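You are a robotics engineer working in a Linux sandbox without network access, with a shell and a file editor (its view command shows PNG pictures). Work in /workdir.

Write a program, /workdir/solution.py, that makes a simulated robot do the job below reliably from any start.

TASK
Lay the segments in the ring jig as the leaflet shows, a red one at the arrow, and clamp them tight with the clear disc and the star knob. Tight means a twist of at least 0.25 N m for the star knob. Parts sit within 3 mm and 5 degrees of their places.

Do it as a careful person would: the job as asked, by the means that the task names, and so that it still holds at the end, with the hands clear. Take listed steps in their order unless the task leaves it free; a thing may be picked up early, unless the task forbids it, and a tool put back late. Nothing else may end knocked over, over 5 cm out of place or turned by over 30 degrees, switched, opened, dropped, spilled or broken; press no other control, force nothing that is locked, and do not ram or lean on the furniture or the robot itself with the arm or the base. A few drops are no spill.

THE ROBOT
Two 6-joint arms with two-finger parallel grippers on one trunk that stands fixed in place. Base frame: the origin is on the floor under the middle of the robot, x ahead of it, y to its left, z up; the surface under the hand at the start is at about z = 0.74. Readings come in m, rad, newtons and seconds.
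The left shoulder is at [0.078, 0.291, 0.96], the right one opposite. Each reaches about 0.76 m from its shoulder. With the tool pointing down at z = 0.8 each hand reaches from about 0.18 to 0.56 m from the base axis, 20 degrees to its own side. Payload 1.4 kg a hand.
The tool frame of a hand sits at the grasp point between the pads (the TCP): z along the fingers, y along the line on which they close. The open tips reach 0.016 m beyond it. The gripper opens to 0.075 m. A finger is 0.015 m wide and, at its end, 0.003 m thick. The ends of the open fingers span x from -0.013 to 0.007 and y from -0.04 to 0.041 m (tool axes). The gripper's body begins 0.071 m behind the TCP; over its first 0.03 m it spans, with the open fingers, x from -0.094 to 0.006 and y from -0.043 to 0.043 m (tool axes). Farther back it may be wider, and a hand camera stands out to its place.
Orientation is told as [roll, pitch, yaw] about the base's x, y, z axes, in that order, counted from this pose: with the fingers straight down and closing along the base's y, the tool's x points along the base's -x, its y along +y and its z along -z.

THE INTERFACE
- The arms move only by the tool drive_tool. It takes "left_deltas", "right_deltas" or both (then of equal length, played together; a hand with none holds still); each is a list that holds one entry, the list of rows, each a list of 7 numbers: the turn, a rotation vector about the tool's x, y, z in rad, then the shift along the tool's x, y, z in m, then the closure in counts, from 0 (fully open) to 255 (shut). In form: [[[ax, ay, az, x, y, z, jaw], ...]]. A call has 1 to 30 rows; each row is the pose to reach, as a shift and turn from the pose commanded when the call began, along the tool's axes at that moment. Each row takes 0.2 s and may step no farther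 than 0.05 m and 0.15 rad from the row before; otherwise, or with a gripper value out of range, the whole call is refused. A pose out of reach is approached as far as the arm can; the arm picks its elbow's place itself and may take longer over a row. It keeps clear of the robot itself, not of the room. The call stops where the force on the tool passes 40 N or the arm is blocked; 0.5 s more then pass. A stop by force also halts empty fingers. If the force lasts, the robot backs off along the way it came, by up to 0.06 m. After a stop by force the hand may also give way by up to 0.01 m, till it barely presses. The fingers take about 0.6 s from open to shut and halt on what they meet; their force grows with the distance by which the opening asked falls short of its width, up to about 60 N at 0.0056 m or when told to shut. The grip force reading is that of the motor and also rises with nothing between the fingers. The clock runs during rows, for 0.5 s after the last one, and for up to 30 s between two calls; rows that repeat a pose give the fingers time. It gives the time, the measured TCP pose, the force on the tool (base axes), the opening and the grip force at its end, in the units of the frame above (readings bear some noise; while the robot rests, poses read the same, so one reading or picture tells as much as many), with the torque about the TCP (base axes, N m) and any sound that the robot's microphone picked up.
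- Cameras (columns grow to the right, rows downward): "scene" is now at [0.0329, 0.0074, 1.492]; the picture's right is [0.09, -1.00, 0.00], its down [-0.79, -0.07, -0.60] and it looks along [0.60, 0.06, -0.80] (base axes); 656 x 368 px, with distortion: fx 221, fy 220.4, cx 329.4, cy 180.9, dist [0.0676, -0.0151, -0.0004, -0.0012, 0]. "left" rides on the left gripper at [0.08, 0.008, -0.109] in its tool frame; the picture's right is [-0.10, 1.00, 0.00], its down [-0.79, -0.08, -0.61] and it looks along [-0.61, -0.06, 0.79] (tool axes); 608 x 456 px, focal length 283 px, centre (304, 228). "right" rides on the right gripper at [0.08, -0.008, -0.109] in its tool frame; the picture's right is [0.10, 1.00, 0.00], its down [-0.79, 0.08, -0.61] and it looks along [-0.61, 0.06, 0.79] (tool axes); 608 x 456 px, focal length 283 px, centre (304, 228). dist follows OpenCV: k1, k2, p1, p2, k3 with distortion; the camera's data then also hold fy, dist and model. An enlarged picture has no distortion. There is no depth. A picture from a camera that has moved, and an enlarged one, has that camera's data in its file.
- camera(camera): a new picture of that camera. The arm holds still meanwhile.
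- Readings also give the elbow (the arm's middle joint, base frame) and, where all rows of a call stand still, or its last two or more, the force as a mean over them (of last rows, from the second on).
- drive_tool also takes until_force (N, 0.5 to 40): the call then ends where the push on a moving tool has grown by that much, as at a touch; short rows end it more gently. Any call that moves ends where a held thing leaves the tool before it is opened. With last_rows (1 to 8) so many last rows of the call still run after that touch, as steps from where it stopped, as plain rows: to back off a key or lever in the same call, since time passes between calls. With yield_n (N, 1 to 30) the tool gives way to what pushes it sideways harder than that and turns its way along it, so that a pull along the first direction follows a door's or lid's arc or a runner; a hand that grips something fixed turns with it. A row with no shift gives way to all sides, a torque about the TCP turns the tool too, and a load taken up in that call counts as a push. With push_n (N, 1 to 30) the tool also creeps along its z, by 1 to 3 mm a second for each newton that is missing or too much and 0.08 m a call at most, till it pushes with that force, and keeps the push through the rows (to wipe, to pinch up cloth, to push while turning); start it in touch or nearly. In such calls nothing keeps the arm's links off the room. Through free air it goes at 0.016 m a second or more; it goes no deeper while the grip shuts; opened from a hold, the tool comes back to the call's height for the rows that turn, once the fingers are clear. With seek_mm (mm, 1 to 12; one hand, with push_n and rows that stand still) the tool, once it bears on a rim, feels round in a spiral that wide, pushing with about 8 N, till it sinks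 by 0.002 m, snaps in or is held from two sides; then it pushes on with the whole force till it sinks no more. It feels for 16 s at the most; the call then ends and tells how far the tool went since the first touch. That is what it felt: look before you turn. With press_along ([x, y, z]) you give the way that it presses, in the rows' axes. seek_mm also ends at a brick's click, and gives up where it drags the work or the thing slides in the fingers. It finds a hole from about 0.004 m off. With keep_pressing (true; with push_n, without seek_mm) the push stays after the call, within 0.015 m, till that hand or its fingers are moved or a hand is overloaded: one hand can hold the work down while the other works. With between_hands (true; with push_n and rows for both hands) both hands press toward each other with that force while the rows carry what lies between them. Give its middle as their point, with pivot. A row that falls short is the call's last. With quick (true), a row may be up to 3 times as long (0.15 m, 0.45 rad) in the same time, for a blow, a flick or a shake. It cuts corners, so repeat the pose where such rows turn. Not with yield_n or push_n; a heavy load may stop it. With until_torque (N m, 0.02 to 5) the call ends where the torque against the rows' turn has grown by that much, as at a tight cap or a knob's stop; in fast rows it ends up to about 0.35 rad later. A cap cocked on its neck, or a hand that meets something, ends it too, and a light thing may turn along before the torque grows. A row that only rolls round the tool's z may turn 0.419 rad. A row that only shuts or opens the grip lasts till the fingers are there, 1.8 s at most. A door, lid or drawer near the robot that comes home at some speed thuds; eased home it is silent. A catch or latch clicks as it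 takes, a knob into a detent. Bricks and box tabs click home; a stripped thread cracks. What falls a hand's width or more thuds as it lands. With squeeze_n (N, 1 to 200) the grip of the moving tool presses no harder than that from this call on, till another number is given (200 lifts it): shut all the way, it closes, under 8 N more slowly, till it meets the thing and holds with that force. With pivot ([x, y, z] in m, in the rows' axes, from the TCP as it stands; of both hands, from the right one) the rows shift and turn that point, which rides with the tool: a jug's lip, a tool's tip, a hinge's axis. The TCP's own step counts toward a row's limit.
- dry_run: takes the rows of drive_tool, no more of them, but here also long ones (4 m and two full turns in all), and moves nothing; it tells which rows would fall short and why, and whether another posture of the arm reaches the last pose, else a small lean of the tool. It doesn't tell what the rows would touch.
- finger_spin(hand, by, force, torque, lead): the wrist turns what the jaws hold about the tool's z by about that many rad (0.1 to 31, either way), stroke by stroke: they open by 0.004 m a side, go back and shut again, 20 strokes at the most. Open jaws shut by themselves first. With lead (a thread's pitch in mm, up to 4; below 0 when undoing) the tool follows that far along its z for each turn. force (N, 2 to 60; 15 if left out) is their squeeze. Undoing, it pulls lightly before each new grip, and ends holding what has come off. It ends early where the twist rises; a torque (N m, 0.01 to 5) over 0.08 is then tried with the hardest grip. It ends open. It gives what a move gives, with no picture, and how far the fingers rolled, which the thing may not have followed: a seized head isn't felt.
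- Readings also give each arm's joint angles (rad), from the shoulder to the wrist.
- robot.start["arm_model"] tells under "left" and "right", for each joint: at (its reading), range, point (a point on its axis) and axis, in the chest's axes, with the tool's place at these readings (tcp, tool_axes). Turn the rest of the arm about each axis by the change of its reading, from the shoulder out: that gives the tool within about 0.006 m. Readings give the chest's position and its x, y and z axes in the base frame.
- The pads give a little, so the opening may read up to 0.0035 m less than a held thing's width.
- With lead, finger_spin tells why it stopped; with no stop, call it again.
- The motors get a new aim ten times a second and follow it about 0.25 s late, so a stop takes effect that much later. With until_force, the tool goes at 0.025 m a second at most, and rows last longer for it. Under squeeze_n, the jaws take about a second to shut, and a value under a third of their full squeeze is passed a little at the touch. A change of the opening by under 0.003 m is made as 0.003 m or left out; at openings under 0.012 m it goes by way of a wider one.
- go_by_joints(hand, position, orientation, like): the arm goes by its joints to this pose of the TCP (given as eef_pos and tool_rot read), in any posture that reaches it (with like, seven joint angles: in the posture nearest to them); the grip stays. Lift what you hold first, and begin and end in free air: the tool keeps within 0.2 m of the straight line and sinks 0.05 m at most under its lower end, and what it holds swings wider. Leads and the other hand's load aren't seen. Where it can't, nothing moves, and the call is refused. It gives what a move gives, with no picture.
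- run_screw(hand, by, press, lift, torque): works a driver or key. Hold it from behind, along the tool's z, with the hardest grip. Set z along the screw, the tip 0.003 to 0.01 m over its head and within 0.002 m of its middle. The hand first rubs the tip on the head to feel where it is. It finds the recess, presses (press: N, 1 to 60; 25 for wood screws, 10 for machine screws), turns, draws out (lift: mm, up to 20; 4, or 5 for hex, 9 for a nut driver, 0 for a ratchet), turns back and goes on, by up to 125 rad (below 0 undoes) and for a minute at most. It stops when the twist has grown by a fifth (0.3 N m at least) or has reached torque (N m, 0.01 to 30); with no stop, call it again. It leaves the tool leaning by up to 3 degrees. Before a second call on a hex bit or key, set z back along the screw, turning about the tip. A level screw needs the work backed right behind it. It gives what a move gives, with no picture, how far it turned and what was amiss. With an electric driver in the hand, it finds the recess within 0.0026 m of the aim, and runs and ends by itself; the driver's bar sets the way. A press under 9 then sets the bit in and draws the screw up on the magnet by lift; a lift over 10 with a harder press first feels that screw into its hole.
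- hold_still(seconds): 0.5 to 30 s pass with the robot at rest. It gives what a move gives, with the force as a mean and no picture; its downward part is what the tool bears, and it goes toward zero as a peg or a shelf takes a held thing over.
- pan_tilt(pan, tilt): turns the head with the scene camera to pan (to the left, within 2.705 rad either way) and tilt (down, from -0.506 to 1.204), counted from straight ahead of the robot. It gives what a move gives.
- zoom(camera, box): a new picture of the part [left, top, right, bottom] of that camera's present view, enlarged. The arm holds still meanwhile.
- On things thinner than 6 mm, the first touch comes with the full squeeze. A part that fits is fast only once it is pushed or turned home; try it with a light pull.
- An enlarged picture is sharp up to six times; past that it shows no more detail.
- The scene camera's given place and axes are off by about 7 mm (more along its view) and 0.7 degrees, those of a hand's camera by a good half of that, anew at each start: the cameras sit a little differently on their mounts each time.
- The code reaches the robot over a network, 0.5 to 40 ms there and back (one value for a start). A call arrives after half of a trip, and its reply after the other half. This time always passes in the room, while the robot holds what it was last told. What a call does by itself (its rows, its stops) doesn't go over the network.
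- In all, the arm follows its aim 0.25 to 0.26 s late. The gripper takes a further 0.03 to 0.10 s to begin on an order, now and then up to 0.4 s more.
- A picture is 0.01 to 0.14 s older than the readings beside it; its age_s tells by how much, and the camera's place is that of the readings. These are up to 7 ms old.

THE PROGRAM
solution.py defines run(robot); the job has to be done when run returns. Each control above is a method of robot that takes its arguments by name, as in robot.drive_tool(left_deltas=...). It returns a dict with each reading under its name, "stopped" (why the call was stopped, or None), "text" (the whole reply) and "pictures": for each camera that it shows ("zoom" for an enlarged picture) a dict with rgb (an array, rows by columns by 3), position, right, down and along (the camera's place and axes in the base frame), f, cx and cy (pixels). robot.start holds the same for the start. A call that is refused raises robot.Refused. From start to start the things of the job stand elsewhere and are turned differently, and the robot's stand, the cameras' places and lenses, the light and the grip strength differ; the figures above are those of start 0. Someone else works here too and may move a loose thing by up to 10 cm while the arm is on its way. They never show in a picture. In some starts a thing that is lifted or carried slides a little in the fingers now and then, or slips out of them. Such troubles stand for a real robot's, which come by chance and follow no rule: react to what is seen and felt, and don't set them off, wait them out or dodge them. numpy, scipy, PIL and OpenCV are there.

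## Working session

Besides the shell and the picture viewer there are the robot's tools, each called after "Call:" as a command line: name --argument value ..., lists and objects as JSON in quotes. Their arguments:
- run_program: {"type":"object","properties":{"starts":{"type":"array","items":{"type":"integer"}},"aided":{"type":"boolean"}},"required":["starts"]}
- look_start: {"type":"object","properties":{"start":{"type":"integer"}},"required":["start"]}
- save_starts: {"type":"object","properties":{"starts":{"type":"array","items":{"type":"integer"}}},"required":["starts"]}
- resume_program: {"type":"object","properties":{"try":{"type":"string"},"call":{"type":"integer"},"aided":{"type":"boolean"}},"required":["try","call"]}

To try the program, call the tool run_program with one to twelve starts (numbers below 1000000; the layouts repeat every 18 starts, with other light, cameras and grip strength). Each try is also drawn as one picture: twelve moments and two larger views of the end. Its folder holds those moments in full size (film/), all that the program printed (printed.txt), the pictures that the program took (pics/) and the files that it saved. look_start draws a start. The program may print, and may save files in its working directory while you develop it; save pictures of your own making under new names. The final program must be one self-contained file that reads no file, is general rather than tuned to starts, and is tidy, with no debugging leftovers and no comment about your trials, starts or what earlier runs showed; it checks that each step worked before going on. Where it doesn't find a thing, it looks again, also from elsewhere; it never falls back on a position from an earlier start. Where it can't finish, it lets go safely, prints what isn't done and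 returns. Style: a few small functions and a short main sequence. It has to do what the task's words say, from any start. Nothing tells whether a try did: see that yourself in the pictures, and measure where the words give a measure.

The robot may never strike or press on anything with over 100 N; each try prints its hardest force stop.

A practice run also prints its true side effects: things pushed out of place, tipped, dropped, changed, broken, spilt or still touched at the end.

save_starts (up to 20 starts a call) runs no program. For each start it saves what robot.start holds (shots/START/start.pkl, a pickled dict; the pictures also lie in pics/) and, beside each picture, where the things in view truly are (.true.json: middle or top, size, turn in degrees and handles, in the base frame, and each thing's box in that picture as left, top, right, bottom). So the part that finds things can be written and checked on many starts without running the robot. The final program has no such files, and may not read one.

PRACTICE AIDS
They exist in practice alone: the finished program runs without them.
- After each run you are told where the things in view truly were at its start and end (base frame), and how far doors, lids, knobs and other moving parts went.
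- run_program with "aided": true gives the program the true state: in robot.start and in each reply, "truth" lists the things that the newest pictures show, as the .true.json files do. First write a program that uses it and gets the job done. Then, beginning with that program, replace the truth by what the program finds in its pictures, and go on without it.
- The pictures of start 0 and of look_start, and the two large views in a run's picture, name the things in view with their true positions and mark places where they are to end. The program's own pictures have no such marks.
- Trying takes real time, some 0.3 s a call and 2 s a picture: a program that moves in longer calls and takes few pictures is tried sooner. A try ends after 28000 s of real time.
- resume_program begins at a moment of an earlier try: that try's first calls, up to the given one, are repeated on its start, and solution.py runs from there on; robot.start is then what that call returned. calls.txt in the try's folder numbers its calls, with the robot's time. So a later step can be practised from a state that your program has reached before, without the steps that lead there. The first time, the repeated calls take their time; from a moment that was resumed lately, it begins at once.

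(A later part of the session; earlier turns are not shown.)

```bash
cd /workdir && ls && ls src && wc -l src/*.py && cat mklib.sh && cat src/a_geom.py src/b_shapes.py
```

```text
cal9.pkl
cal_006_start7.pkl
devlog.txt
exp_base.txt
exp_collect.txt
exp_scene.txt
jig_g.pkl
jigfit.py
kin0.py
lib.py
mklib.sh
mont.py
offline.py
pics
runs
shots
solution.py
src
start0
summ.py
t1.py
t10.py
t11.py
t12.py
t13.py
t14.py
t15.py
t16.py
t17.py
t18.py
t19.py
t2.py
t20.py
t21.py
t3.py
t4.py
t5.py
t6.py
t7.py
t8.py
t9.py
v
a_geom.py
b_shapes.py
c_view.py
d_arm.py
f_table.py
g_cal.py
h_plan.py
  110 src/a_geom.py
   80 src/b_shapes.py
  121 src/c_view.py
  160 src/d_arm.py
  239 src/f_table.py
   51 src/g_cal.py
  136 src/h_plan.py
  897 total
cd /workdir; cat src/a_geom.py src/b_shapes.py src/c_view.py src/d_arm.py src/f_table.py $(ls src/g_*.py src/h_*.py src/i_*.py src/j_*.py 2>/dev/null) > lib.py
"""Lays the wood segments in the ring jig and clamps them with the clear disc and the star knob."""
import collections
import itertools

import cv2
import numpy as np
from scipy.optimize import least_squares
from scipy.spatial import ConvexHull
from scipy.spatial.transform import Rotation

# ---------------------------------------------------------------- poses

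X, Y, Z = np.eye(3)
DOWN = np.diag([-1.0, 1.0, -1.0])  # tool axes with the fingers straight down
rad, norm, inv = np.radians, np.linalg.norm, np.linalg.inv


def turn(vector):
    vector = np.array(vector, float)
    return Rotation.from_rotvec(vector.reshape(-1, 3)).as_matrix().reshape(vector.shape + (3,))


def about(axis, angle):
    return turn(np.multiply.outer(angle, axis))


def rotvec(rot):
    return Rotation.from_matrix(rot.reshape(-1, 3, 3)).as_rotvec().reshape(rot.shape[:-1])


def frame(rot=np.eye(3), pos=(0, 0, 0)):
    rot, pos = np.asarray(rot), np.asarray(pos, float)
    pose = np.zeros(np.broadcast_shapes(rot.shape[:-2], pos.shape[:-1]) + (4, 4))
    pose[..., :3, :3], pose[..., :3, 3], pose[..., 3, 3] = rot, pos, 1
    return pose


def nudge(six):
    return frame(turn(six[..., :3]), six[..., 3:])


def shifted(pose, by):
    return frame(pos=by) @ pose


def apply(pose, points):
    return points @ np.swapaxes(pose[..., :3, :3], -1, -2) + pose[..., None, :3, 3]


def wrap(angle):
    return (angle + np.pi) % (2 * np.pi) - np.pi


def yaw_of(pose):
    return np.arctan2(pose[..., 1, 0], pose[..., 0, 0])


def unit(v):
    return v / np.maximum(norm(v, axis=-1, keepdims=True), 1e-12)


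def swing_onto(start, end):
    """The smallest turn that takes one direction onto another."""
    axis = np.cross(start, end)
    return turn(unit(axis) * np.arctan2(norm(axis, axis=-1), (start * end).sum(-1))[..., None])


def combinations(*choices):
    return np.array(list(itertools.product(*choices)), float).T


class Linkage:
    """Closed-form kinematics in six angles: swing, shoulder, elbow, wrist pitch, wrist side, roll."""

    def __init__(self, model, chest):
        used = [0, 1, 3, 4, 5, 6]
        point, axis = np.array(model['point'])[used] + chest, unit(np.array(model['axis'])[used])
        tool = frame(Rotation.from_matrix(np.transpose(model['tool_axes'])).as_matrix(), np.add(model['tcp'], chest))
        wrist = point[5] + axis[5] * ((point[4] - point[5]) @ axis[5])
        self.foot = np.r_[point[0, :2], point[1, 2]]
        self.jut = norm(point[1] - self.foot)
        self.links = norm(np.diff([*point[1:4], wrist], axis=0), axis=1)
        self.wrist = apply(inv(tool), wrist[None])[0]
        sense = np.sign([axis[0, 2], 1, 1, 1, axis[4] @ np.cross(axis[3], tool[:3, 2]), axis[5] @ tool[:3, 2]])
        spans = np.array(model['range'])[used] - np.array(model['at'])[used, None]
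        self.low, self.high = np.sort(self.angles(tool)[:, None] + sense[:, None] * spans, axis=1).T

    def angles(self, pose):
        """The elbow-up solution; the elbow's angle is 0 where the pose is out of reach."""
        rot = pose[..., :3, :3]
        wrist = rot @ self.wrist + pose[..., :3, 3] - self.foot
        swing = np.arctan2(wrist[..., 1], wrist[..., 0])
        rot = about(Z, -swing) @ rot
        pitch = np.arctan2(rot[..., 0, 2], rot[..., 2, 2]) % (2 * np.pi)
        side = -np.arcsin(np.clip(rot[..., 1, 2], -1, 1))
        roll = np.arctan2(rot[..., 1, 0], rot[..., 1, 1])
        upper, fore, neck = self.links
        out = np.hypot(wrist[..., 0], wrist[..., 1]) - self.jut - neck * np.sin(pitch)
        up = wrist[..., 2] - neck * np.cos(pitch)
        elbow = np.arccos(np.clip((out ** 2 + up ** 2 - upper ** 2 - fore ** 2) / (2 * upper * fore), -1, 1))
        shoulder = np.arctan2(out, up) - np.arctan2(fore * np.sin(elbow), upper + fore * np.cos(elbow))
        return np.stack([swing, shoulder, elbow, pitch - shoulder - elbow, side, roll], -1)

    def pose(self, angles):
        pitches = np.cumsum(angles[..., 1:4], -1)
        swing = about(Z, angles[..., 0])
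        wrist = np.multiply.outer(self.jut + np.sin(pitches) @ self.links, X) \
            + np.multiply.outer(np.cos(pitches) @ self.links, Z)
        rot = swing @ about(Y, pitches[..., 2]) @ about(X, angles[..., 4]) @ about(Z, angles[..., 5])
        return frame(rot, self.foot + (swing @ wrist[..., None])[..., 0] - rot @ self.wrist)


# ---------------------------------------------------------------- the things' shapes

TABLE = 0.74
BOARD = 0.018  # thickness of the two boards
BASE, FLOOR, RIM, STUD_TOP = 0.01, 0.0164, 0.024, 0.071  # heights on the jig
PATTERN = ['red', 'pale', 'dark', 'pale'] * 3  # the pockets, from the arrow on
LAYING_ORDER = ['red', 'dark', 'pale']


class Shape:
    """Sample points on a body's edges, with the stretch of edge each stands for and the normals of its two faces."""

    def __init__(self, edges, corners=None, faces=None, bright=False):
        self.points, self.along, self.face_a, self.face_b = (np.concatenate(part) for part in zip(*edges))
        self.corners, self.faces, self.bright = corners, faces, bright


def edge(start, end, face_a, face_b, count, inset=0.1):
    steps = np.linspace(inset, 1 - inset, count) if count > 1 else np.array([0.5])
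    return [start + np.outer(steps, end - start)] + [np.tile(v, (count, 1)) for v in ((end - start) / count, face_a, face_b)]


def ring(radius, height, count, phase=0.0):
    angles = phase + np.arange(count) * 2 * np.pi / count
    return np.c_[radius * np.cos(angles), radius * np.sin(angles), np.full(count, height)]


def loop(corners, face, count, inset=0.1):
    """The edges round a level face; the face lies to the left of the way from corner to corner."""
    return [edge(a, b, face, unit(np.cross(b - a, Z)), count, inset) for a, b in zip(corners, np.roll(corners, -1, 0))]


def segment_shape():
    """A wedge with its width along x, its wide side toward +y, and its thickness along z."""
    top = np.array([[0.019, 0.015, 0.01], [-0.019, 0.015, 0.01], [-0.01096, -0.015, 0.01], [0.01096, -0.015, 0.01]])
    bottom = top * [1, 1, -1]
    sides = unit(np.cross(np.roll(top, -1, 0) - top, Z))
    uprights = [edge(bottom[i], top[i], sides[i], sides[i - 1], 5, 0.15) for i in range(4)]
    return Shape(loop(top, Z, 7) + loop(bottom, -Z, 7) + uprights, np.r_[top, bottom], np.r_[[Z, -Z], sides])


def jig_shape():
    """The bright tops of the walls and of the plate; the arrow lies on +x."""
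    edges = loop(ring(0.0921, FLOOR, 48), Z, 1)
    for apothem, way in ((0.042, -1), (0.046, 1), (0.080, -1), (0.084, 1)):
        edges += loop(ring(apothem / np.cos(rad(15)), RIM, 12, rad(15))[::way], Z, 4, 0.15)
    for spoke in ring(1.0, 0, 12, rad(15)):
        for way in (1, -1):
            side = np.cross(spoke, Z) * way
            start, end = (r * spoke + 0.0005 * side + RIM * Z for r in (0.048, 0.082)[::way])
            edges.append(edge(start, end, Z, side, 3, 0.2))
    return Shape(edges, bright=True)


SEGMENT, JIG = segment_shape(), jig_shape()
SEGMENT_TOP = Shape(loop(SEGMENT.corners[:4], Z, 9))
POCKETS = frame(about(Z, rad(30) * np.arange(12) - np.pi / 2), ring(0.063, FLOOR + 0.01, 12))

# Slices through a finger, tip first: z, the span in x and the thickness.
FINGER = np.array([[0.016, -0.005, 0.007, 0.003], [-0.010, -0.031, 0.007, 0.008], [-0.030, -0.053, 0.007, 0.018],
                   [-0.049, -0.094, 0.007, 0.027], [-0.070, -0.094, 0.007, 0.027]])


def finger_corners(opening, side):
    return np.array([[[x, side * (opening / 2 + y), z] for x in (x0, x1) for y in (0, thick)]
                     for z, x0, x1, thick in FINGER])


def gripper_points(opening):
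    """Points all over the fingers, the gripper's body, the wrist and the camera."""
    z = np.r_[np.arange(0.016, -0.015, -0.002), np.arange(-0.016, -0.071, -0.009)]
    x0, x1, thick = (np.interp(-z, -FINGER[:, 0], FINGER[:, i]) for i in (1, 2, 3))
    fingers = [np.c_[x0 + share * (x1 - x0), side * (opening / 2 + out * thick), z]
               for share, side, out in combinations(np.linspace(0, 1, 4), (-1, 1), (0, 1)).T]
    body = combinations(np.linspace(-0.094, 0.007, 7), np.linspace(-0.055, 0.055, 7), [-0.071]).T
    wrist = combinations((-0.094, -0.044, 0.007), (-0.055, 0, 0.055), (-0.11, -0.16, -0.21, -0.26)).T
    camera = combinations((0.06, 0.085, 0.112), (-0.032, 0, 0.032), (-0.092, -0.14)).T
    return np.concatenate(fingers + [body, wrist, camera])
```

```bash
cd /workdir && cat src/c_view.py src/d_arm.py
```

```text
# ---------------------------------------------------------------- pictures and edge fitting

CHANNELS = np.array([[1 / 3, 1 / 3, 1 / 3], [1, -1, 0], [0, 1, -1]])
FREE = np.array([1, 1, 1, 0.1, 0.1, 0.1])  # how far a fit may stray: three turns, three shifts
LEVEL = np.array([1, 1, 1, 0.1, 0.1, 0.0001])
RESTING = np.array([0.0005, 0.0005, 1, 0.1, 0.1, 0.0001])


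def camera_pose(picture):
    axes = np.c_[picture['right'], picture['down'], picture['along']]
    return frame(Rotation.from_matrix(axes).as_matrix(), picture['position'])


def sample(image, pixels):
    grid = pixels.reshape(-1, 2).astype(np.float32)
    padded = np.resize(grid, (len(grid) // 512 + 1, 512, 2))
    values = cv2.remap(image, padded, None, cv2.INTER_LINEAR, borderMode=cv2.BORDER_REPLICATE)
    return values.reshape((-1,) + image.shape[2:])[:len(grid)].reshape(pixels.shape[:-1] + image.shape[2:])


class View:
    """A picture with the pose of its camera. light holds brightness, redness and yellowness, tone their logarithms."""

    def __init__(self, picture, pose):
        self.rgb, self.f, self.pose = picture['rgb'], picture['f'], pose
        self.middle = np.array([picture['cx'], picture['cy']]) - 0.5
        smooth = cv2.GaussianBlur(self.rgb.astype(np.float32), (0, 0), 0.8) + 12
        self.light, self.tone = cv2.transform(smooth, CHANNELS), cv2.transform(np.log(smooth), CHANNELS)
        self.hidden = np.ones(self.rgb.shape[:2], np.uint8)
        self.hidden[3:-3, 3:-3] = 0

    def pixels(self, points):
        local = (points - self.pose[:3, 3]) @ self.pose[:3, :3]
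        return local[..., :2] / np.maximum(local[..., 2:], 1e-3) * self.f + self.middle

    def ground(self, pixels, height):
        """Where the rays through these pixels meet the level plane at that height."""
        flat = (np.asarray(pixels, float) - self.middle) / self.f
        rays = flat @ self.pose[:3, :2].T + self.pose[:3, 2]
        return self.pose[:3, 3] + rays * (height - self.pose[2, 3]) / rays[..., 2:]

    def box(self, point, span):
        """The part of the picture that is span metres wide round a point, kept inside the picture."""
        size = np.array(self.rgb.shape[1::-1])
        half = size / 2 * min(self.f * span / ((point - self.pose[:3, 3]) @ self.pose[:3, 2]) / size[0], 1)
        middle = np.clip(self.pixels(point), half, size - half)
        return np.r_[middle - half, middle + half].round().astype(int).tolist()

    def outline(self, points, grow=0):
        """The mask of the convex hull of these points."""
        mask = np.zeros_like(self.hidden)
        hull = cv2.convexHull(np.clip(self.pixels(points.reshape(-1, 3)) * 8, -1e5, 1e5).astype(np.int32))
        cv2.fillConvexPoly(mask, hull, 1, shift=3)
        return cv2.dilate(mask, np.ones((2 * grow + 1,) * 2, np.uint8))

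    def hide(self, points):
        self.hidden |= self.outline(points, 2)


def find_edges(view, shape, poses, reach):
    """For each pose and sample point: the way across the edge, the offset to the nearest strong edge in the
    picture, that edge's strength, and how many pixels of the point's own edge are in sight."""
    points = apply(poses, shape.points)
    spin = np.swapaxes(poses[:, :3, :3], 1, 2)
    pixels = view.pixels(points)
    stretch = view.pixels(points + shape.along @ spin) - pixels
    across = unit(np.stack([-stretch[..., 1], stretch[..., 0]], -1))
    steps = np.linspace(-reach, reach, 2 * max(4, int(reach)) + 1)
    lines = pixels[:, :, None] + steps[:, None] * across[:, :, None]
    inside, outside = (sample(view.light, lines + way * across[:, :, None]) for way in (-0.7, 0.7))
    change = (inside - outside) / inside[..., :1].mean(2, keepdims=True)
    contrast = np.maximum(change[..., 0], 0) if shape.bright else np.sqrt(change ** 2 @ np.float32([1, 3, 3]))
    peaks = (contrast[..., 1:-1] >= contrast[..., :-2]) & (contrast[..., 1:-1] > contrast[..., 2:])
    merit = peaks * np.sqrt(contrast[..., 1:-1]) * np.exp(-(steps[1:-1] / reach) ** 2)
    best = merit.argmax(-1)
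    before, peak, after = (np.take_along_axis(contrast, best[..., None] + i, -1)[..., 0] for i in range(3))
    between = np.clip(0.5 * (before - after) / np.minimum(before - 2 * peak + after, -1e-6), -0.5, 0.5)
    to_camera = unit(view.pose[:3, 3] - points)
    facing = np.maximum((shape.face_a @ spin * to_camera).sum(-1), (shape.face_b @ spin * to_camera).sum(-1))
    seen = np.clip(facing / 0.15, 0, 1) * (sample(view.hidden, pixels) == 0) * norm(stretch, axis=-1)
    strength = (merit.max(-1) > 0) * peak / (peak + 0.05)
    return points, across, steps[best + 1] + between * (steps[1] - steps[0]), strength, seen


def fit(view, shape, guesses, reaches, leeway=FREE):
    """Pulls each guess onto the picture's edges. Gives the poses and the share of their edges that were found."""
    guesses = guesses.reshape(-1, 4, 4)
    poses = guesses.copy()
    for reach in reaches:
        points, across, offset, strength, seen = find_edges(view, shape, poses, reach)
        local = (points - view.pose[:3, 3]) @ view.pose[:3, :3]
        depth = np.maximum(local[..., 2:], 1e-3)
        slope = np.concatenate([across, -(across * local[..., :2]).sum(-1, keepdims=True) / depth], -1)
        slope = slope * view.f / depth @ view.pose[:3, :3].T
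        rows = np.concatenate([np.cross(points - poses[:, None, :3, 3], slope), slope], -1)
        strayed = np.c_[rotvec(poses[:, :3, :3] @ np.swapaxes(guesses[:, :3, :3], 1, 2)), (poses - guesses)[:, :3, 3]]
        step, scatter, trust = np.zeros((len(poses), 6)), reach / 4, strength ** 2 * np.minimum(seen / 5, 1)
        for _ in range(3):
            miss = offset - (rows @ step[..., None])[..., 0]
            weighted = np.swapaxes(rows, 1, 2) * (trust / (scatter ** 2 + miss ** 2))[:, None]
            step = np.linalg.solve(weighted @ rows + np.diag(leeway ** -2.0),
                                   weighted @ offset[..., None] - (strayed / leeway ** 2)[..., None])[..., 0]
        poses = frame(turn(step[:, :3]) @ poses[:, :3, :3], poses[:, :3, 3] + step[:, 3:])
    _, _, offset, strength, seen = find_edges(view, shape, poses, 2.5)
    least = norm(shape.along, axis=1).sum() / 8 * view.f / norm(poses[:, :3, 3] - view.pose[:3, 3], axis=1)
    return poses, (seen * strength * np.exp(-(offset / 1.2) ** 2)).sum(1) / np.maximum(seen.sum(1), least)


def best_fit(view, shape, guesses, reach, leeway=FREE):
    """A rough fit from every guess, then a fine one from the most promising."""
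    poses, scores = fit(view, shape, guesses, [reach, reach, reach * 0.7, reach * 0.5], leeway)
    poses, scores = fit(view, shape, poses[np.argsort(-scores)[:5 + len(poses) // 20]], [4, 3, 2.5, 2], leeway)
    return poses[scores.argmax()], scores.max()


def around(pose, xs, ys, yaws=(0,)):
    """That pose shifted and turned on the table by all these amounts."""
    x, y, yaw = combinations(xs, ys, yaws)
    return frame(about(Z, yaw) @ pose[:3, :3], pose[:3, 3] + np.c_[x, y, 0 * x])


# ---------------------------------------------------------------- the arms

OPEN = 0.075
FRICTION = np.array([0.004, 0.016, 0.013, 0.011, 0.008, 0.009])  # how far each joint trails its aim, rad
SWING_PLAY = 0.003  # the first joint's link trails its motor by this much
REST = {'left': np.array([0, -0.45, 1.55, 1.5, 0, 0]), 'right': np.array([-1.0, -0.45, 1.55, 1.5, 0, 0])}
LOG = []  # DEV


class Trouble(Exception):
    """A step that didn't work out; the job looks again and goes on."""


class Arm:
    """One arm. Its poses are true ones: the readings, corrected by what its camera has seen of the jig."""

    def __init__(self, robot, side):
        self.robot, self.side, self.swing = robot, side, 0.0
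        self.link = Linkage(robot.start['arm_model'][side], robot.start['chest position'])
        self.note(robot.start)
        self.aim, self.opening, self.lag = self.motors, OPEN, np.array([-FRICTION, FRICTION])
        self.picture = robot.start['pictures'][side]
        self.base, self.offsets = np.eye(4), np.zeros(6)
        self.other_hand = self.link.pose(REST['left' if side == 'right' else 'right'])[:2, 3] - 2 * self.link.foot[1] * Y[:2]
        self.mount = self.told_mount = inv(self.link.pose(self.motors)) @ camera_pose(self.picture)

    def note(self, reply):
        rot = Rotation.from_euler('xyz', reply[self.side + '_tool_rot']).as_matrix() @ DOWN
        self.motors = self.link.angles(frame(rot, reply[self.side + '_eef_pos']))
        self.swing = np.clip(self.swing, self.motors[0] - SWING_PLAY, self.motors[0] + SWING_PLAY)
        self.angles, self.width = np.r_[self.swing, self.motors[1:]], reply[self.side + '_grip_width']
        self.reply = reply

    @property
    def pose(self):
        return self.pose_at(self.angles)

    def pose_at(self, angles):
        return self.base @ self.link.pose(angles + self.offsets)

    def angles_for(self, pose):
        return self.link.angles(inv(self.base) @ pose) - self.offsets

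    def leeway(self, pose):
        """How far the joints stay from their ends and the elbow from straight, in rad; below 0 is out of reach."""
        angles = self.angles_for(pose)
        ends = np.minimum(angles - self.link.low, self.link.high - angles).min(-1) - 0.06
        apart = norm((pose[..., :2, :3] @ self.link.wrist + pose[..., :2, 3]) - self.other_hand, axis=-1)
        return np.min([ends, angles[..., 2] + min(self.offsets[2], 0) - 0.3, 1.15 - abs(angles[..., 0]), 4 * (apart - 0.21)], 0)

    def drive(self, path, **options):
        """Plays a list of joint aims as rows."""
        for first in range(0, len(path), 30):
            part = np.array(path[first:first + 30])
            steps = inv(self.link.pose(self.aim)) @ self.link.pose(part)
            jaw = np.full(len(part), round(255 * (1 - np.clip(self.opening / OPEN, 0, 1))))
            rows = np.c_[rotvec(steps[:, :3, :3]), steps[:, :3, 3], jaw].tolist()
            self.note(self.robot.drive_tool(**{self.side + '_deltas': [rows]}, **options))
            hitch = self.reply['stopped'] or next((key for key in self.reply if 'out of reach' in key), None)
            self.aim = self.motors if hitch else part[-1]
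            if hitch:
                raise Trouble(f'the {self.side} arm stopped short: {hitch}')

    def rows_to(self, start, end, pace):
        poses = self.link.pose(np.linspace(start, end, 21))
        shift = norm(np.diff(poses[:, :3, 3], axis=0), axis=1).max()
        spin = norm(rotvec(np.swapaxes(poses[:-1, :3, :3], 1, 2) @ poses[1:, :3, :3]), axis=1).max()
        return list(np.linspace(start, end, int(20 * max(shift / pace, spin / 0.14)) + 2)[1:])

    def go(self, waypoints, pace=0.04):
        """Goes through these joint angles at pace metres a row, aiming ahead by what friction will take off."""
        path, passed, ahead = [self.aim], self.angles, self.aim - self.angles
        for angles in waypoints:
            moving = np.minimum(abs(angles - passed) / 0.003, 1)
            ahead = ahead + moving * (np.where(angles > passed, self.lag[1], self.lag[0]) - ahead)
            path += self.rows_to(path[-1], angles + ahead, pace)
            passed = angles
        self.drive(path[1:])

    def line(self, pose, pace=0.015):
        """Goes straight to that pose."""
        start, shares = self.pose, np.linspace(0, 1, 5)[1:, None]
        path = frame(turn(shares * rotvec(pose[:3, :3] @ start[:3, :3].T)) @ start[:3, :3], start[:3, 3] + shares * (pose - start)[:3, 3])
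        self.go(self.angles_for(path if norm((pose - start)[:3, 3]) > 0.03 else path[-1:]), pace)
        LOG.append(('line', self.side, start, pose, self.pose, self.angles_for(pose), self.angles, self.aim))  # DEV

    def settle(self, pose, sideways, upright, tries=6):
        """Goes to that pose, then shifts the aim until the tool has come to rest near enough to it."""
        self.line(pose)
        goal = self.angles_for(pose)
        for _ in range(tries):
            miss = self.pose[:3, 3] - pose[:3, 3]
            if norm(miss[:2]) < sideways and abs(miss[2]) < upright:
                return
            start = self.pose  # DEV
            ahead = np.clip(self.aim - goal + 0.8 * (goal - self.angles), -3.5 * FRICTION, 3.5 * FRICTION)
            self.drive(self.rows_to(self.aim, goal + ahead, 0.01) + [goal + ahead])
            LOG.append(('settle', self.side, start, pose, self.pose, goal, self.angles, self.aim))  # DEV

    def lifted(self, pose, level):
        """The pose raised to that level, and drawn in a little so that it stays in reach."""
        inward = unit((self.link.foot - pose[:3, 3]) * [1, 1, 0]) * (0.3 if self.leeway(pose) < 0.4 else 0)
        return shifted(pose, max(level - pose[2, 3], 0) * (Z + inward))

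    def travel(self, pose, heights):
        """Goes up, across clear of everything, and down to that pose."""
        for level in (0.87, 0.9, 0.94, 0.98):
            ends = self.angles_for(np.array([self.lifted(self.pose, level), self.lifted(pose, level)]))
            across = self.pose_at(np.linspace(*ends, 40))
            if apply(across, gripper_points(OPEN))[..., 2].min() > TABLE + STUD_TOP + 0.035 and heights.clearance(across, OPEN).min() > 0:
                break
        else:
            ends = [ends[0], REST[self.side] * [0, 1, 1, 1, 1, 1] + np.eye(6)[0] * ends[:, 0].mean(), ends[1]]
        self.go(ends)
        self.line(pose, 0.025)

    def grip(self, opening):
        self.opening = opening
        self.drive([self.aim])

    def park(self):
        """Goes to the rest pose, which also tells again where the arm's aim is."""
        self.go([REST[self.side]])
        pose = self.link.pose(REST[self.side])
        angles = Rotation.from_matrix(pose[:3, :3] @ DOWN).as_euler('xyz')
        self.note(self.robot.go_by_joints(hand=self.side, position=pose[:3, 3].tolist(), orientation=angles.tolist()))
        self.aim = REST[self.side]

    def look(self, point=None, span=None):
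        """A view of the hand's camera, whole or span metres wide round a point, with the gripper marked as hidden."""
        self.note(self.robot.hold_still(seconds=0.5))
        tool = self.pose
        if point is None:
            picture = self.robot.camera(camera=self.side)['pictures'][self.side]
        else:
            box = View(self.picture, tool @ self.mount).box(point, span)
            picture = self.robot.zoom(camera=self.side, box=box)['pictures']['zoom']
        view = View(picture, tool @ self.mount)
        for side, level in itertools.product((-1, 1), range(len(FINGER) - 1)):
            view.hide(apply(tool, finger_corners(self.width, side)[level:level + 2].reshape(-1, 3)))
        view.hide(apply(tool, combinations((-0.094, 0.007), (-0.06, 0.06), (-0.055, -0.12)).T))
        return view

    def calibrate(self, sightings, tips=None):
        """Fits the arm's base, joint offsets and camera mount to camera poses seen and to the open fingertips."""
        angles, cameras = map(np.array, zip(*sightings))
        scale = np.r_[[0.01] * 3, [0.006] * 3, [0.05] * 6, [0.006] * 3, [0.004] * 3]

        def misses(x):
            self.base, self.offsets, self.mount = nudge(x[:6]), x[6:12], self.told_mount @ nudge(x[12:])
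            tools = inv(cameras @ inv(self.mount)) @ self.pose_at(angles)
            parts = [x / scale, rotvec(tools[:, :3, :3]) / 0.004, tools[:, :3, 3] / 0.0007]
            if tips is not None:
                local = apply(inv(self.mount), np.array([[0.007, -0.0387, 0.016], [0.007, 0.0387, 0.016]]))
                parts.append((local[:, :2] / local[:, 2:] - tips) / 0.001)
            return np.concatenate([part.ravel() for part in parts])

        return misses(least_squares(misses, np.zeros(18), x_scale=scale, loss='soft_l1', f_scale=2).x)[18:]
```

```bash
cd /workdir && cat src/f_table.py src/g_cal.py
```

```text
# ---------------------------------------------------------------- what lies on the table

class Heights:
    """A map of how high things stand, in cells of a millimetre."""
    CORNER, CELLS = np.array([0.0, -1.0]), (1000, 1700)

    def __init__(self, grid=None):
        self.grid = np.full(self.CELLS, TABLE, np.float32) if grid is None else grid.copy()

    def cells(self, points):
        cells = np.clip(((points[..., :2] - self.CORNER) * 1000).round().astype(int), 0, np.array(self.CELLS) - 1)
        return cells[..., 0], cells[..., 1]

    def under(self, points):
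        return self.grid[self.cells(points)]

    def gap(self, poses, points, margins=0):
        """For each pose, how far the lowest of these points stays above the map."""
        placed = apply(poses, points)
        return (placed[..., 2] - self.under(placed) - margins).min(-1)

    def clearance(self, tools, opening):
        """How far the gripper stays above the map, less a margin that grows away from the fingertips."""
        points = gripper_points(opening)
        return self.gap(tools, points, 0.07 * (0.016 - points[:, 2]))

    def add(self, corners, grow=0):
        """Raises the map to the upper side of the convex body with these corners."""
        rows, columns = self.cells(corners)
        window = tuple(slice(max(index.min() - grow, 0), index.max() + grow + 1) for index in (rows, columns))
        xy = np.dstack(np.mgrid[window]) / 1000 + self.CORNER
        planes = ConvexHull(corners).equations
        level = -(xy @ planes[:, :2].T + planes[:, 3]) / np.where(abs(planes[:, 2]) < 1e-6, 1e-6, planes[:, 2])
        top, bottom = level[..., planes[:, 2] > -1e-6].min(-1), level[..., planes[:, 2] <= -1e-6].max(-1)
        body = cv2.dilate(np.where(top >= bottom, top, 0).astype(np.float32), disc(grow))
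        known = self.grid[window]
        np.maximum(known, body[:known.shape[0], :known.shape[1]], out=known)


def disc(radius):
    return cv2.getStructuringElement(cv2.MORPH_ELLIPSE, (2 * radius + 1,) * 2)


def prism(outline, top):
    return np.array([[x, y, z] for x, y in outline[:, :2] for z in (TABLE - 0.001, top)])


def blobs(mask, least):
    """The pixels of each patch that is large enough, the largest first."""
    _, labels, stats, _ = cv2.connectedComponentsWithStats(cv2.morphologyEx(mask.astype(np.uint8), cv2.MORPH_OPEN, disc(1)))
    order = 1 + np.argsort(-stats[1:, cv2.CC_STAT_AREA])
    return [np.argwhere(labels == i)[:, ::-1] for i in order if stats[i, cv2.CC_STAT_AREA] >= least]


def wood(tone):
    """Which kind of wood each tone is, told as its difference from the table's."""
    bright, red, yellow = np.moveaxis(tone, -1, 0)
    return {'red': red > 0.42, 'dark': (red > 0.08) & (red <= 0.42) & (red > yellow + 0.03) & (bright < -0.25),
            'pale': (yellow > 0.05) & (red < yellow) & (red > -0.1) & (bright > -0.7)}


def face_down(pose):
    """The segment's pose set exactly on a face, or None where it leans."""
    normals = SEGMENT.faces @ pose[:3, :3].T
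    lowest = normals[normals[:, 2].argmin()]
    return frame(swing_onto(lowest, -Z) @ pose[:3, :3], pose[:3, 3]) if lowest[2] < -np.cos(rad(7)) else None


def segment_turns():
    """A segment's ways to lie on a face, and all its other orientations in coarse steps."""
    lying = swing_onto(SEGMENT.faces[1:5], -Z)
    steps = np.arange(20) + 0.5
    slant = np.sqrt(1 - (steps / 20) ** 2)
    leaning = swing_onto(np.c_[slant * np.cos(2.4 * steps), slant * np.sin(2.4 * steps), -steps / 20], -Z)
    return [(about(Z, rad(np.arange(0, 360, step)))[:, None] @ ways).reshape(-1, 3, 3) for ways, step in ((lying, 15), (leaning, 20))]


LYING, LEANING = segment_turns()


def identify(view, middle, reach):
    """The pose of the segment whose middle is about there, and how well it fits."""
    middles = np.r_[[middle], middle + ring(0.005, 0, 4)][:, None]
    pose, score = best_fit(view, SEGMENT, frame(LYING, middles), reach, RESTING)
    if score < 0.7:
        other, other_score = best_fit(view, SEGMENT, frame(LEANING, middles), reach, LEVEL)
        if other_score > score + 0.05:
            return other, other_score
    return pose, score


def seat(view, pose, heights):
    """Slides a segment along the line of sight till it rests on the map."""
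    ray = (pose[:3, 3] - view.pose[:3, 3]) / (view.pose[2, 3] - pose[2, 3])
    poses = shifted(pose, np.outer(np.arange(-0.05, 0.04, 0.0005), ray))
    feet = SEGMENT.points
    if face_down(pose) is not None:
        feet = (pose[2, :3] * (SEGMENT.corners @ pose[2, :3]).min())[None]
    return poses[(heights.gap(poses, feet) < 0.0003).argmax()]


class Segment:
    def __init__(self, colour, pose):
        self.colour, self.pose = colour, pose

    @property
    def corners(self):
        return apply(self.pose, SEGMENT.corners)


class Table:
    """The work as the scene camera shows it. The jig, as first seen, fixes the frame for everything."""

    def __init__(self, robot):
        self.robot, self.fix, self.loose, self.filled = robot, np.eye(4), [], []
        robot.pan_tilt(pan=-0.15, tilt=1.0)
        self.picture = robot.camera(camera='scene')['pictures']['scene']
        seen, _ = self.find_jig(self.look(np.array([0.46, -0.1, TABLE]), 1.4), FREE)
        self.jig = frame(about(Z, yaw_of(seen)), [*seen[:2, 3], TABLE])
        self.fix, self.left_end = self.jig @ inv(seen), self.jig[1, 3] + 0.63

    def look(self, point, span):
        whole = View(self.picture, self.fix @ camera_pose(self.picture))
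        picture = self.robot.zoom(camera='scene', box=whole.box(point, span))['pictures']['zoom']
        return View(picture, self.fix @ camera_pose(picture))

    @property
    def pockets(self):
        return self.jig @ POCKETS

    def heights(self, without=None):
        heights = Heights(self.fixed.grid)
        for segment in self.loose:
            if segment is not without:
                heights.add(segment.corners, 2)
        return heights

    def hide_laid(self, view, jig):
        for corners in apply(jig @ POCKETS[self.filled], SEGMENT.corners * [1.15, 1.15, 1]):
            view.hide(corners)

    def find_jig(self, wide, leeway):
        """Finds the green base round a plate, then fits the jig close up and turns it to its arrow."""
        places = np.r_[combinations(np.arange(0.3, 0.66, 0.004), np.arange(-0.6, 0.4, 0.004), [TABLE + 0.01])].T
        green = (wide.tone[..., 1] < np.median(wide.tone[..., 1]) - 0.2).astype(np.float32)
        votes = sum(weight * sample(green, wide.pixels(places[:, None] + ring(radius, 0, 24))).mean(1)
                    for radius, weight in ((0.104, 1), (0.116, 1), (0.08, -2), (0.05, -2)))
        guess = frame(pos=places[votes.argmax()] - 0.01 * Z)
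        view = self.look(guess[:3, 3] + RIM * Z, 0.38)
        span = np.arange(-2, 3) * 0.005
        jig, score = best_fit(view, JIG, around(guess, span, span, rad([0, 10, 20])), 7, leeway)
        if score < 0.25:
            raise Trouble('the jig is not to be seen')
        turns = jig @ frame(about(Z, rad(30) * np.arange(12)))
        arrow = np.array([[x, y, RIM] for x in (0.092, 0.096) for y in (-0.002, 0.002)])
        return turns[sample(view.tone[..., 1], view.pixels(apply(turns, arrow))).mean(1).argmax()], view

    def table_tone(self, view):
        places = combinations(np.arange(0.22, 0.34, 0.005), np.arange(-0.3, 0.3, 0.005), [TABLE]).T
        return np.median(sample(view.tone, view.pixels(places + self.jig[1, 3] * Y)), 0)

    def survey(self):
        wide = self.look(np.array([0.46, self.jig[1, 3], TABLE]), 1.25)
        jig, close = self.find_jig(wide, RESTING)
        self.jig = frame(about(Z, yaw_of(jig)), [*jig[:2, 3], TABLE])
        wide.tone -= self.table_tone(wide)
        wide.white = self.plate_tone(wide)
        close.tone += wide.white - self.plate_tone(close)
        self.find_laid(close)
        self.map_fixtures(wide)
        self.find_loose(wide)

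    def plate_tone(self, view):
        return np.median(sample(view.tone, view.pixels(apply(self.jig, ring(0.088, FLOOR, 36)))), 0)

    def find_laid(self, view):
        """Which pockets hold a segment of their colour that sits well down in them."""
        poses, scores = fit(view, SEGMENT_TOP, self.pockets, [5, 4, 3, 2], np.array([0.005, 0.005, 0.1, 0.003, 0.003, 0.0003]))
        tones = np.median(sample(view.tone, view.pixels(apply(self.pockets, SEGMENT_TOP.points * [0.6, 0.6, 1]))), 1)
        offsets = norm((poses - self.pockets)[:, :3, 3], axis=1)
        self.filled = [i for i in range(12) if wood(tones[i])[PATTERN[i]] and scores[i] > 0.5 and offsets[i] < 0.0035]

    def map_fixtures(self, view):
        """Maps the leaflet, the boards, the robot's stand, the wall and the jig with what is laid in it."""
        self.fixed = heights = Heights()
        places = view.ground(np.dstack(np.mgrid[:view.rgb.shape[0], :view.rgb.shape[1]][::-1]), TABLE)
        clear = view.outline(apply(self.jig, ring(0.105, FLOOR, 24)), 2) == 0
        bright, red, yellow = np.moveaxis(view.tone, -1, 0)
        self.open_table = (places[..., 0] > 0.22) & (places[..., 0] < 0.72) & (abs(places[..., 1] - self.jig[1, 3]) < 0.56)
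        for paper in blobs(clear & (bright > -0.2) & (yellow < -0.05) & (abs(places[..., 0] - 0.74) < 0.12), 2000)[:1]:
            hull = view.ground(cv2.convexHull(paper.astype(np.int32))[:, 0], TABLE)
            sides = np.roll(hull, -1, 0) - hull
            foot = np.argmax(abs(sides[:, 1]) * (hull[:, 0] + sides[:, 0] / 2 < hull[:, 0].min() + 0.06))
            along = unit(sides[foot]) * np.sign(sides[foot, 1])
            back, ends = np.cross(along, Z), (hull - hull[foot]) @ along
            near = (hull - hull[foot]) @ back < 0.1
            section = [0 * Z, 0.22 * back, 0.22 * back + 0.3 * Z]
            heights.add(np.array([hull[foot] + end * along + corner for end in (ends[near].min(), ends[near].max()) for corner in section]), 2)
            self.open_table &= ((places - hull[foot]) @ back < 0.045) | (view.outline(hull) == 0)
        for board in blobs(self.open_table & clear & (yellow < -0.07) & (red < -0.055) & (red > -0.25) & (abs(bright + 0.2) < 0.4), 2000):
            box = cv2.minAreaRect(view.ground(board, TABLE + BOARD)[:, :2].astype(np.float32))
            heights.add(prism(cv2.boxPoints(box), TABLE + BOARD), 2)
        heights.add(prism(combinations((0, 0.2), (-1, 1)).T, 0.9))
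        heights.add(prism(combinations((0, 1), (self.left_end, 1)).T, 2.0))
        heights.add(prism(apply(self.jig, ring(0.1415, 0, 4, rad(45))), TABLE + BASE), 1)
        for radius, top in ((0.093, FLOOR), (0.087, RIM), (0.008, STUD_TOP)):
            heights.add(prism(apply(self.jig, ring(radius, 0, 24)), TABLE + top))
        for corners in apply(self.pockets[self.filled], SEGMENT.corners):
            heights.add(corners)

    def find_loose(self, wide):
        """Keeps the segments that have stayed where they were, and looks closely at all other wood."""
        rest = self.open_table & (wide.outline(apply(self.jig, ring(0.012, RIM, 8) + 0.094 * X), 2) == 0)
        for corners in apply(self.pockets[self.filled], SEGMENT.corners):
            rest &= wide.outline(corners, 2) == 0
        kinds, known, self.loose, close = wood(wide.tone), self.loose, [], None
        for segment in known:
            pose, score = fit(wide, SEGMENT, segment.pose, [3, 2, 2], RESTING)
            if score[0] > 0.5 and abs(pose[0] - segment.pose)[:3, 3].max() < 0.003 and abs(pose[0] - segment.pose).max() < 0.1:
                self.loose.append(segment)
                rest &= wide.outline(segment.corners, 1) == 0
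        for colour in LAYING_ORDER:
            while (depth := cv2.distanceTransform((kinds[colour] & rest).astype(np.uint8), cv2.DIST_L2, 5)).max() > 3.5:
                pixel = np.array(np.unravel_index(depth.argmax(), depth.shape)[::-1])
                patch = np.argwhere(depth > 1)[:, ::-1]
                for _ in range(3):
                    pixel = patch[norm(patch - pixel, axis=1) < 13].mean(0)
                middle = wide.ground(pixel, TABLE + 0.02)
                if close is None or sample(close.hidden, close.pixels(middle + ring(0.04, 0, 8))).any():
                    close = self.look(middle, 0.42)
                pose, score = identify(close, middle, 7)
                rest &= wide.outline(middle + ring(0.016, 0, 8)) == 0
                getattr(self, 'dev', []).append((colour, score, pose, close))  # DEV
                if score > 0.45 and kinds[colour][wide.outline(apply(pose, SEGMENT.corners * 0.8)) > 0].mean() > 0.55:
                    pose, _ = fit(close, SEGMENT, seat(close, pose, self.fixed), [3, 2], RESTING)
                    self.loose.append(Segment(colour, pose[0]))
                    rest &= wide.outline(self.loose[-1].corners, 1) == 0


# ---------------------------------------------------------------- learning where the hands truly are

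def fingertips(views):
    """The two fingertips as rays of the camera: the top ends of what is dark in all pictures."""
    bright = np.max([view.rgb.max(2) for view in views], 0).astype(np.float32)
    bright = cv2.resize(bright, None, fx=4, fy=4, interpolation=cv2.INTER_CUBIC)
    body = cv2.resize(views[0].hidden, None, fx=4, fy=4, interpolation=cv2.INTER_NEAREST)[20:-20, 20:-20] > 0
    level = 0.6 * np.median(bright[20:-20, 20:-20][body]) + 0.4 * np.median(bright[20:-20, 20:-20][~body])
    columns, rows = blobs(bright < level, 0)[0].T
    tips = []
    for half in (columns < bright.shape[1] / 2, columns >= bright.shape[1] / 2):
        top = rows[half].min()
        tips.append([columns[half][rows[half] < top + 4].mean() + 0.5, top])
    return (np.array(tips) / 4 - 0.5 - views[0].middle) / views[0].f


def jig_viewpoints(arm, table, count):
    """Tool poses, as unlike as can be, from which the hand's camera sees the jig above the fingers."""
    yaw, lean, roll, distance = combinations(rad(np.arange(0, 360, 30)), rad([0, 15, 30, 45]), rad(np.arange(0, 360, 20)), (0.22, 0.27, 0.32))
    rot = about(Z, yaw) @ about(Y, lean) @ about(Z, roll) @ DOWN
    sight = arm.mount[:3, 3] + np.outer(distance, [-0.38, 0, 0.925])
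    poses = frame(rot, table.jig[:3, 3] + RIM * Z - (rot @ sight[..., None])[..., 0])
    steep = unit((poses @ arm.mount - table.jig)[:, :3, 3])[:, 2] > 0.7
    poses = poses[steep & (poses[:, 2, 3] > TABLE + 0.12) & (arm.leeway(poses) > 0.08)]
    poses = poses[table.fixed.clearance(poses, OPEN) > 0.04]
    angles = arm.angles_for(poses) * [3, 2, 1, 1, 3, 1]
    chosen = [norm(angles - angles.mean(0), axis=1).argmax()]
    while len(chosen) < count:
        chosen.append(norm(angles[:, None] - angles[chosen], axis=2).min(1).argmax())
    return poses[sorted(chosen, key=lambda i: angles[i, 5])]


def calibrate(arm, table):
    """Looks at the jig from several postures, to learn where the hand and its camera truly are."""
    views, sightings = [], []
    for angles in arm.angles_for(jig_viewpoints(arm, table, 8)):
        arm.travel(arm.pose_at(angles), table.fixed)
        views.append(arm.look())
        span = np.arange(-4, 5) * 0.008 if len(sightings) < 3 else np.arange(-2, 3) * 0.006
        seen, score = best_fit(views[-1], JIG, around(table.jig, span, span), 7, np.array([0.1] * 3 + [0.03] * 3))
        print('cal', arm.side, round(score, 2), (seen - table.jig)[:3, 3].round(4)) if VERBOSE else 0  # DEV
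        if score > 0.35:
            sightings.append((arm.angles, table.jig @ inv(seen) @ views[-1].pose))
            arm.calibrate(sightings)
    arm.park()
    if len(sightings) < 6:
        raise Trouble(f'the {arm.side} hand did not see the jig')
    misses = arm.calibrate(sightings, fingertips(views))
    print('cal', arm.side, len(sightings), np.sqrt((misses[:-4] ** 2).mean()).round(2), misses[-4:].round(1), arm.offsets.round(3), arm.base[:3, 3].round(4), arm.mount[:3, 3].round(4))  # DEV
```

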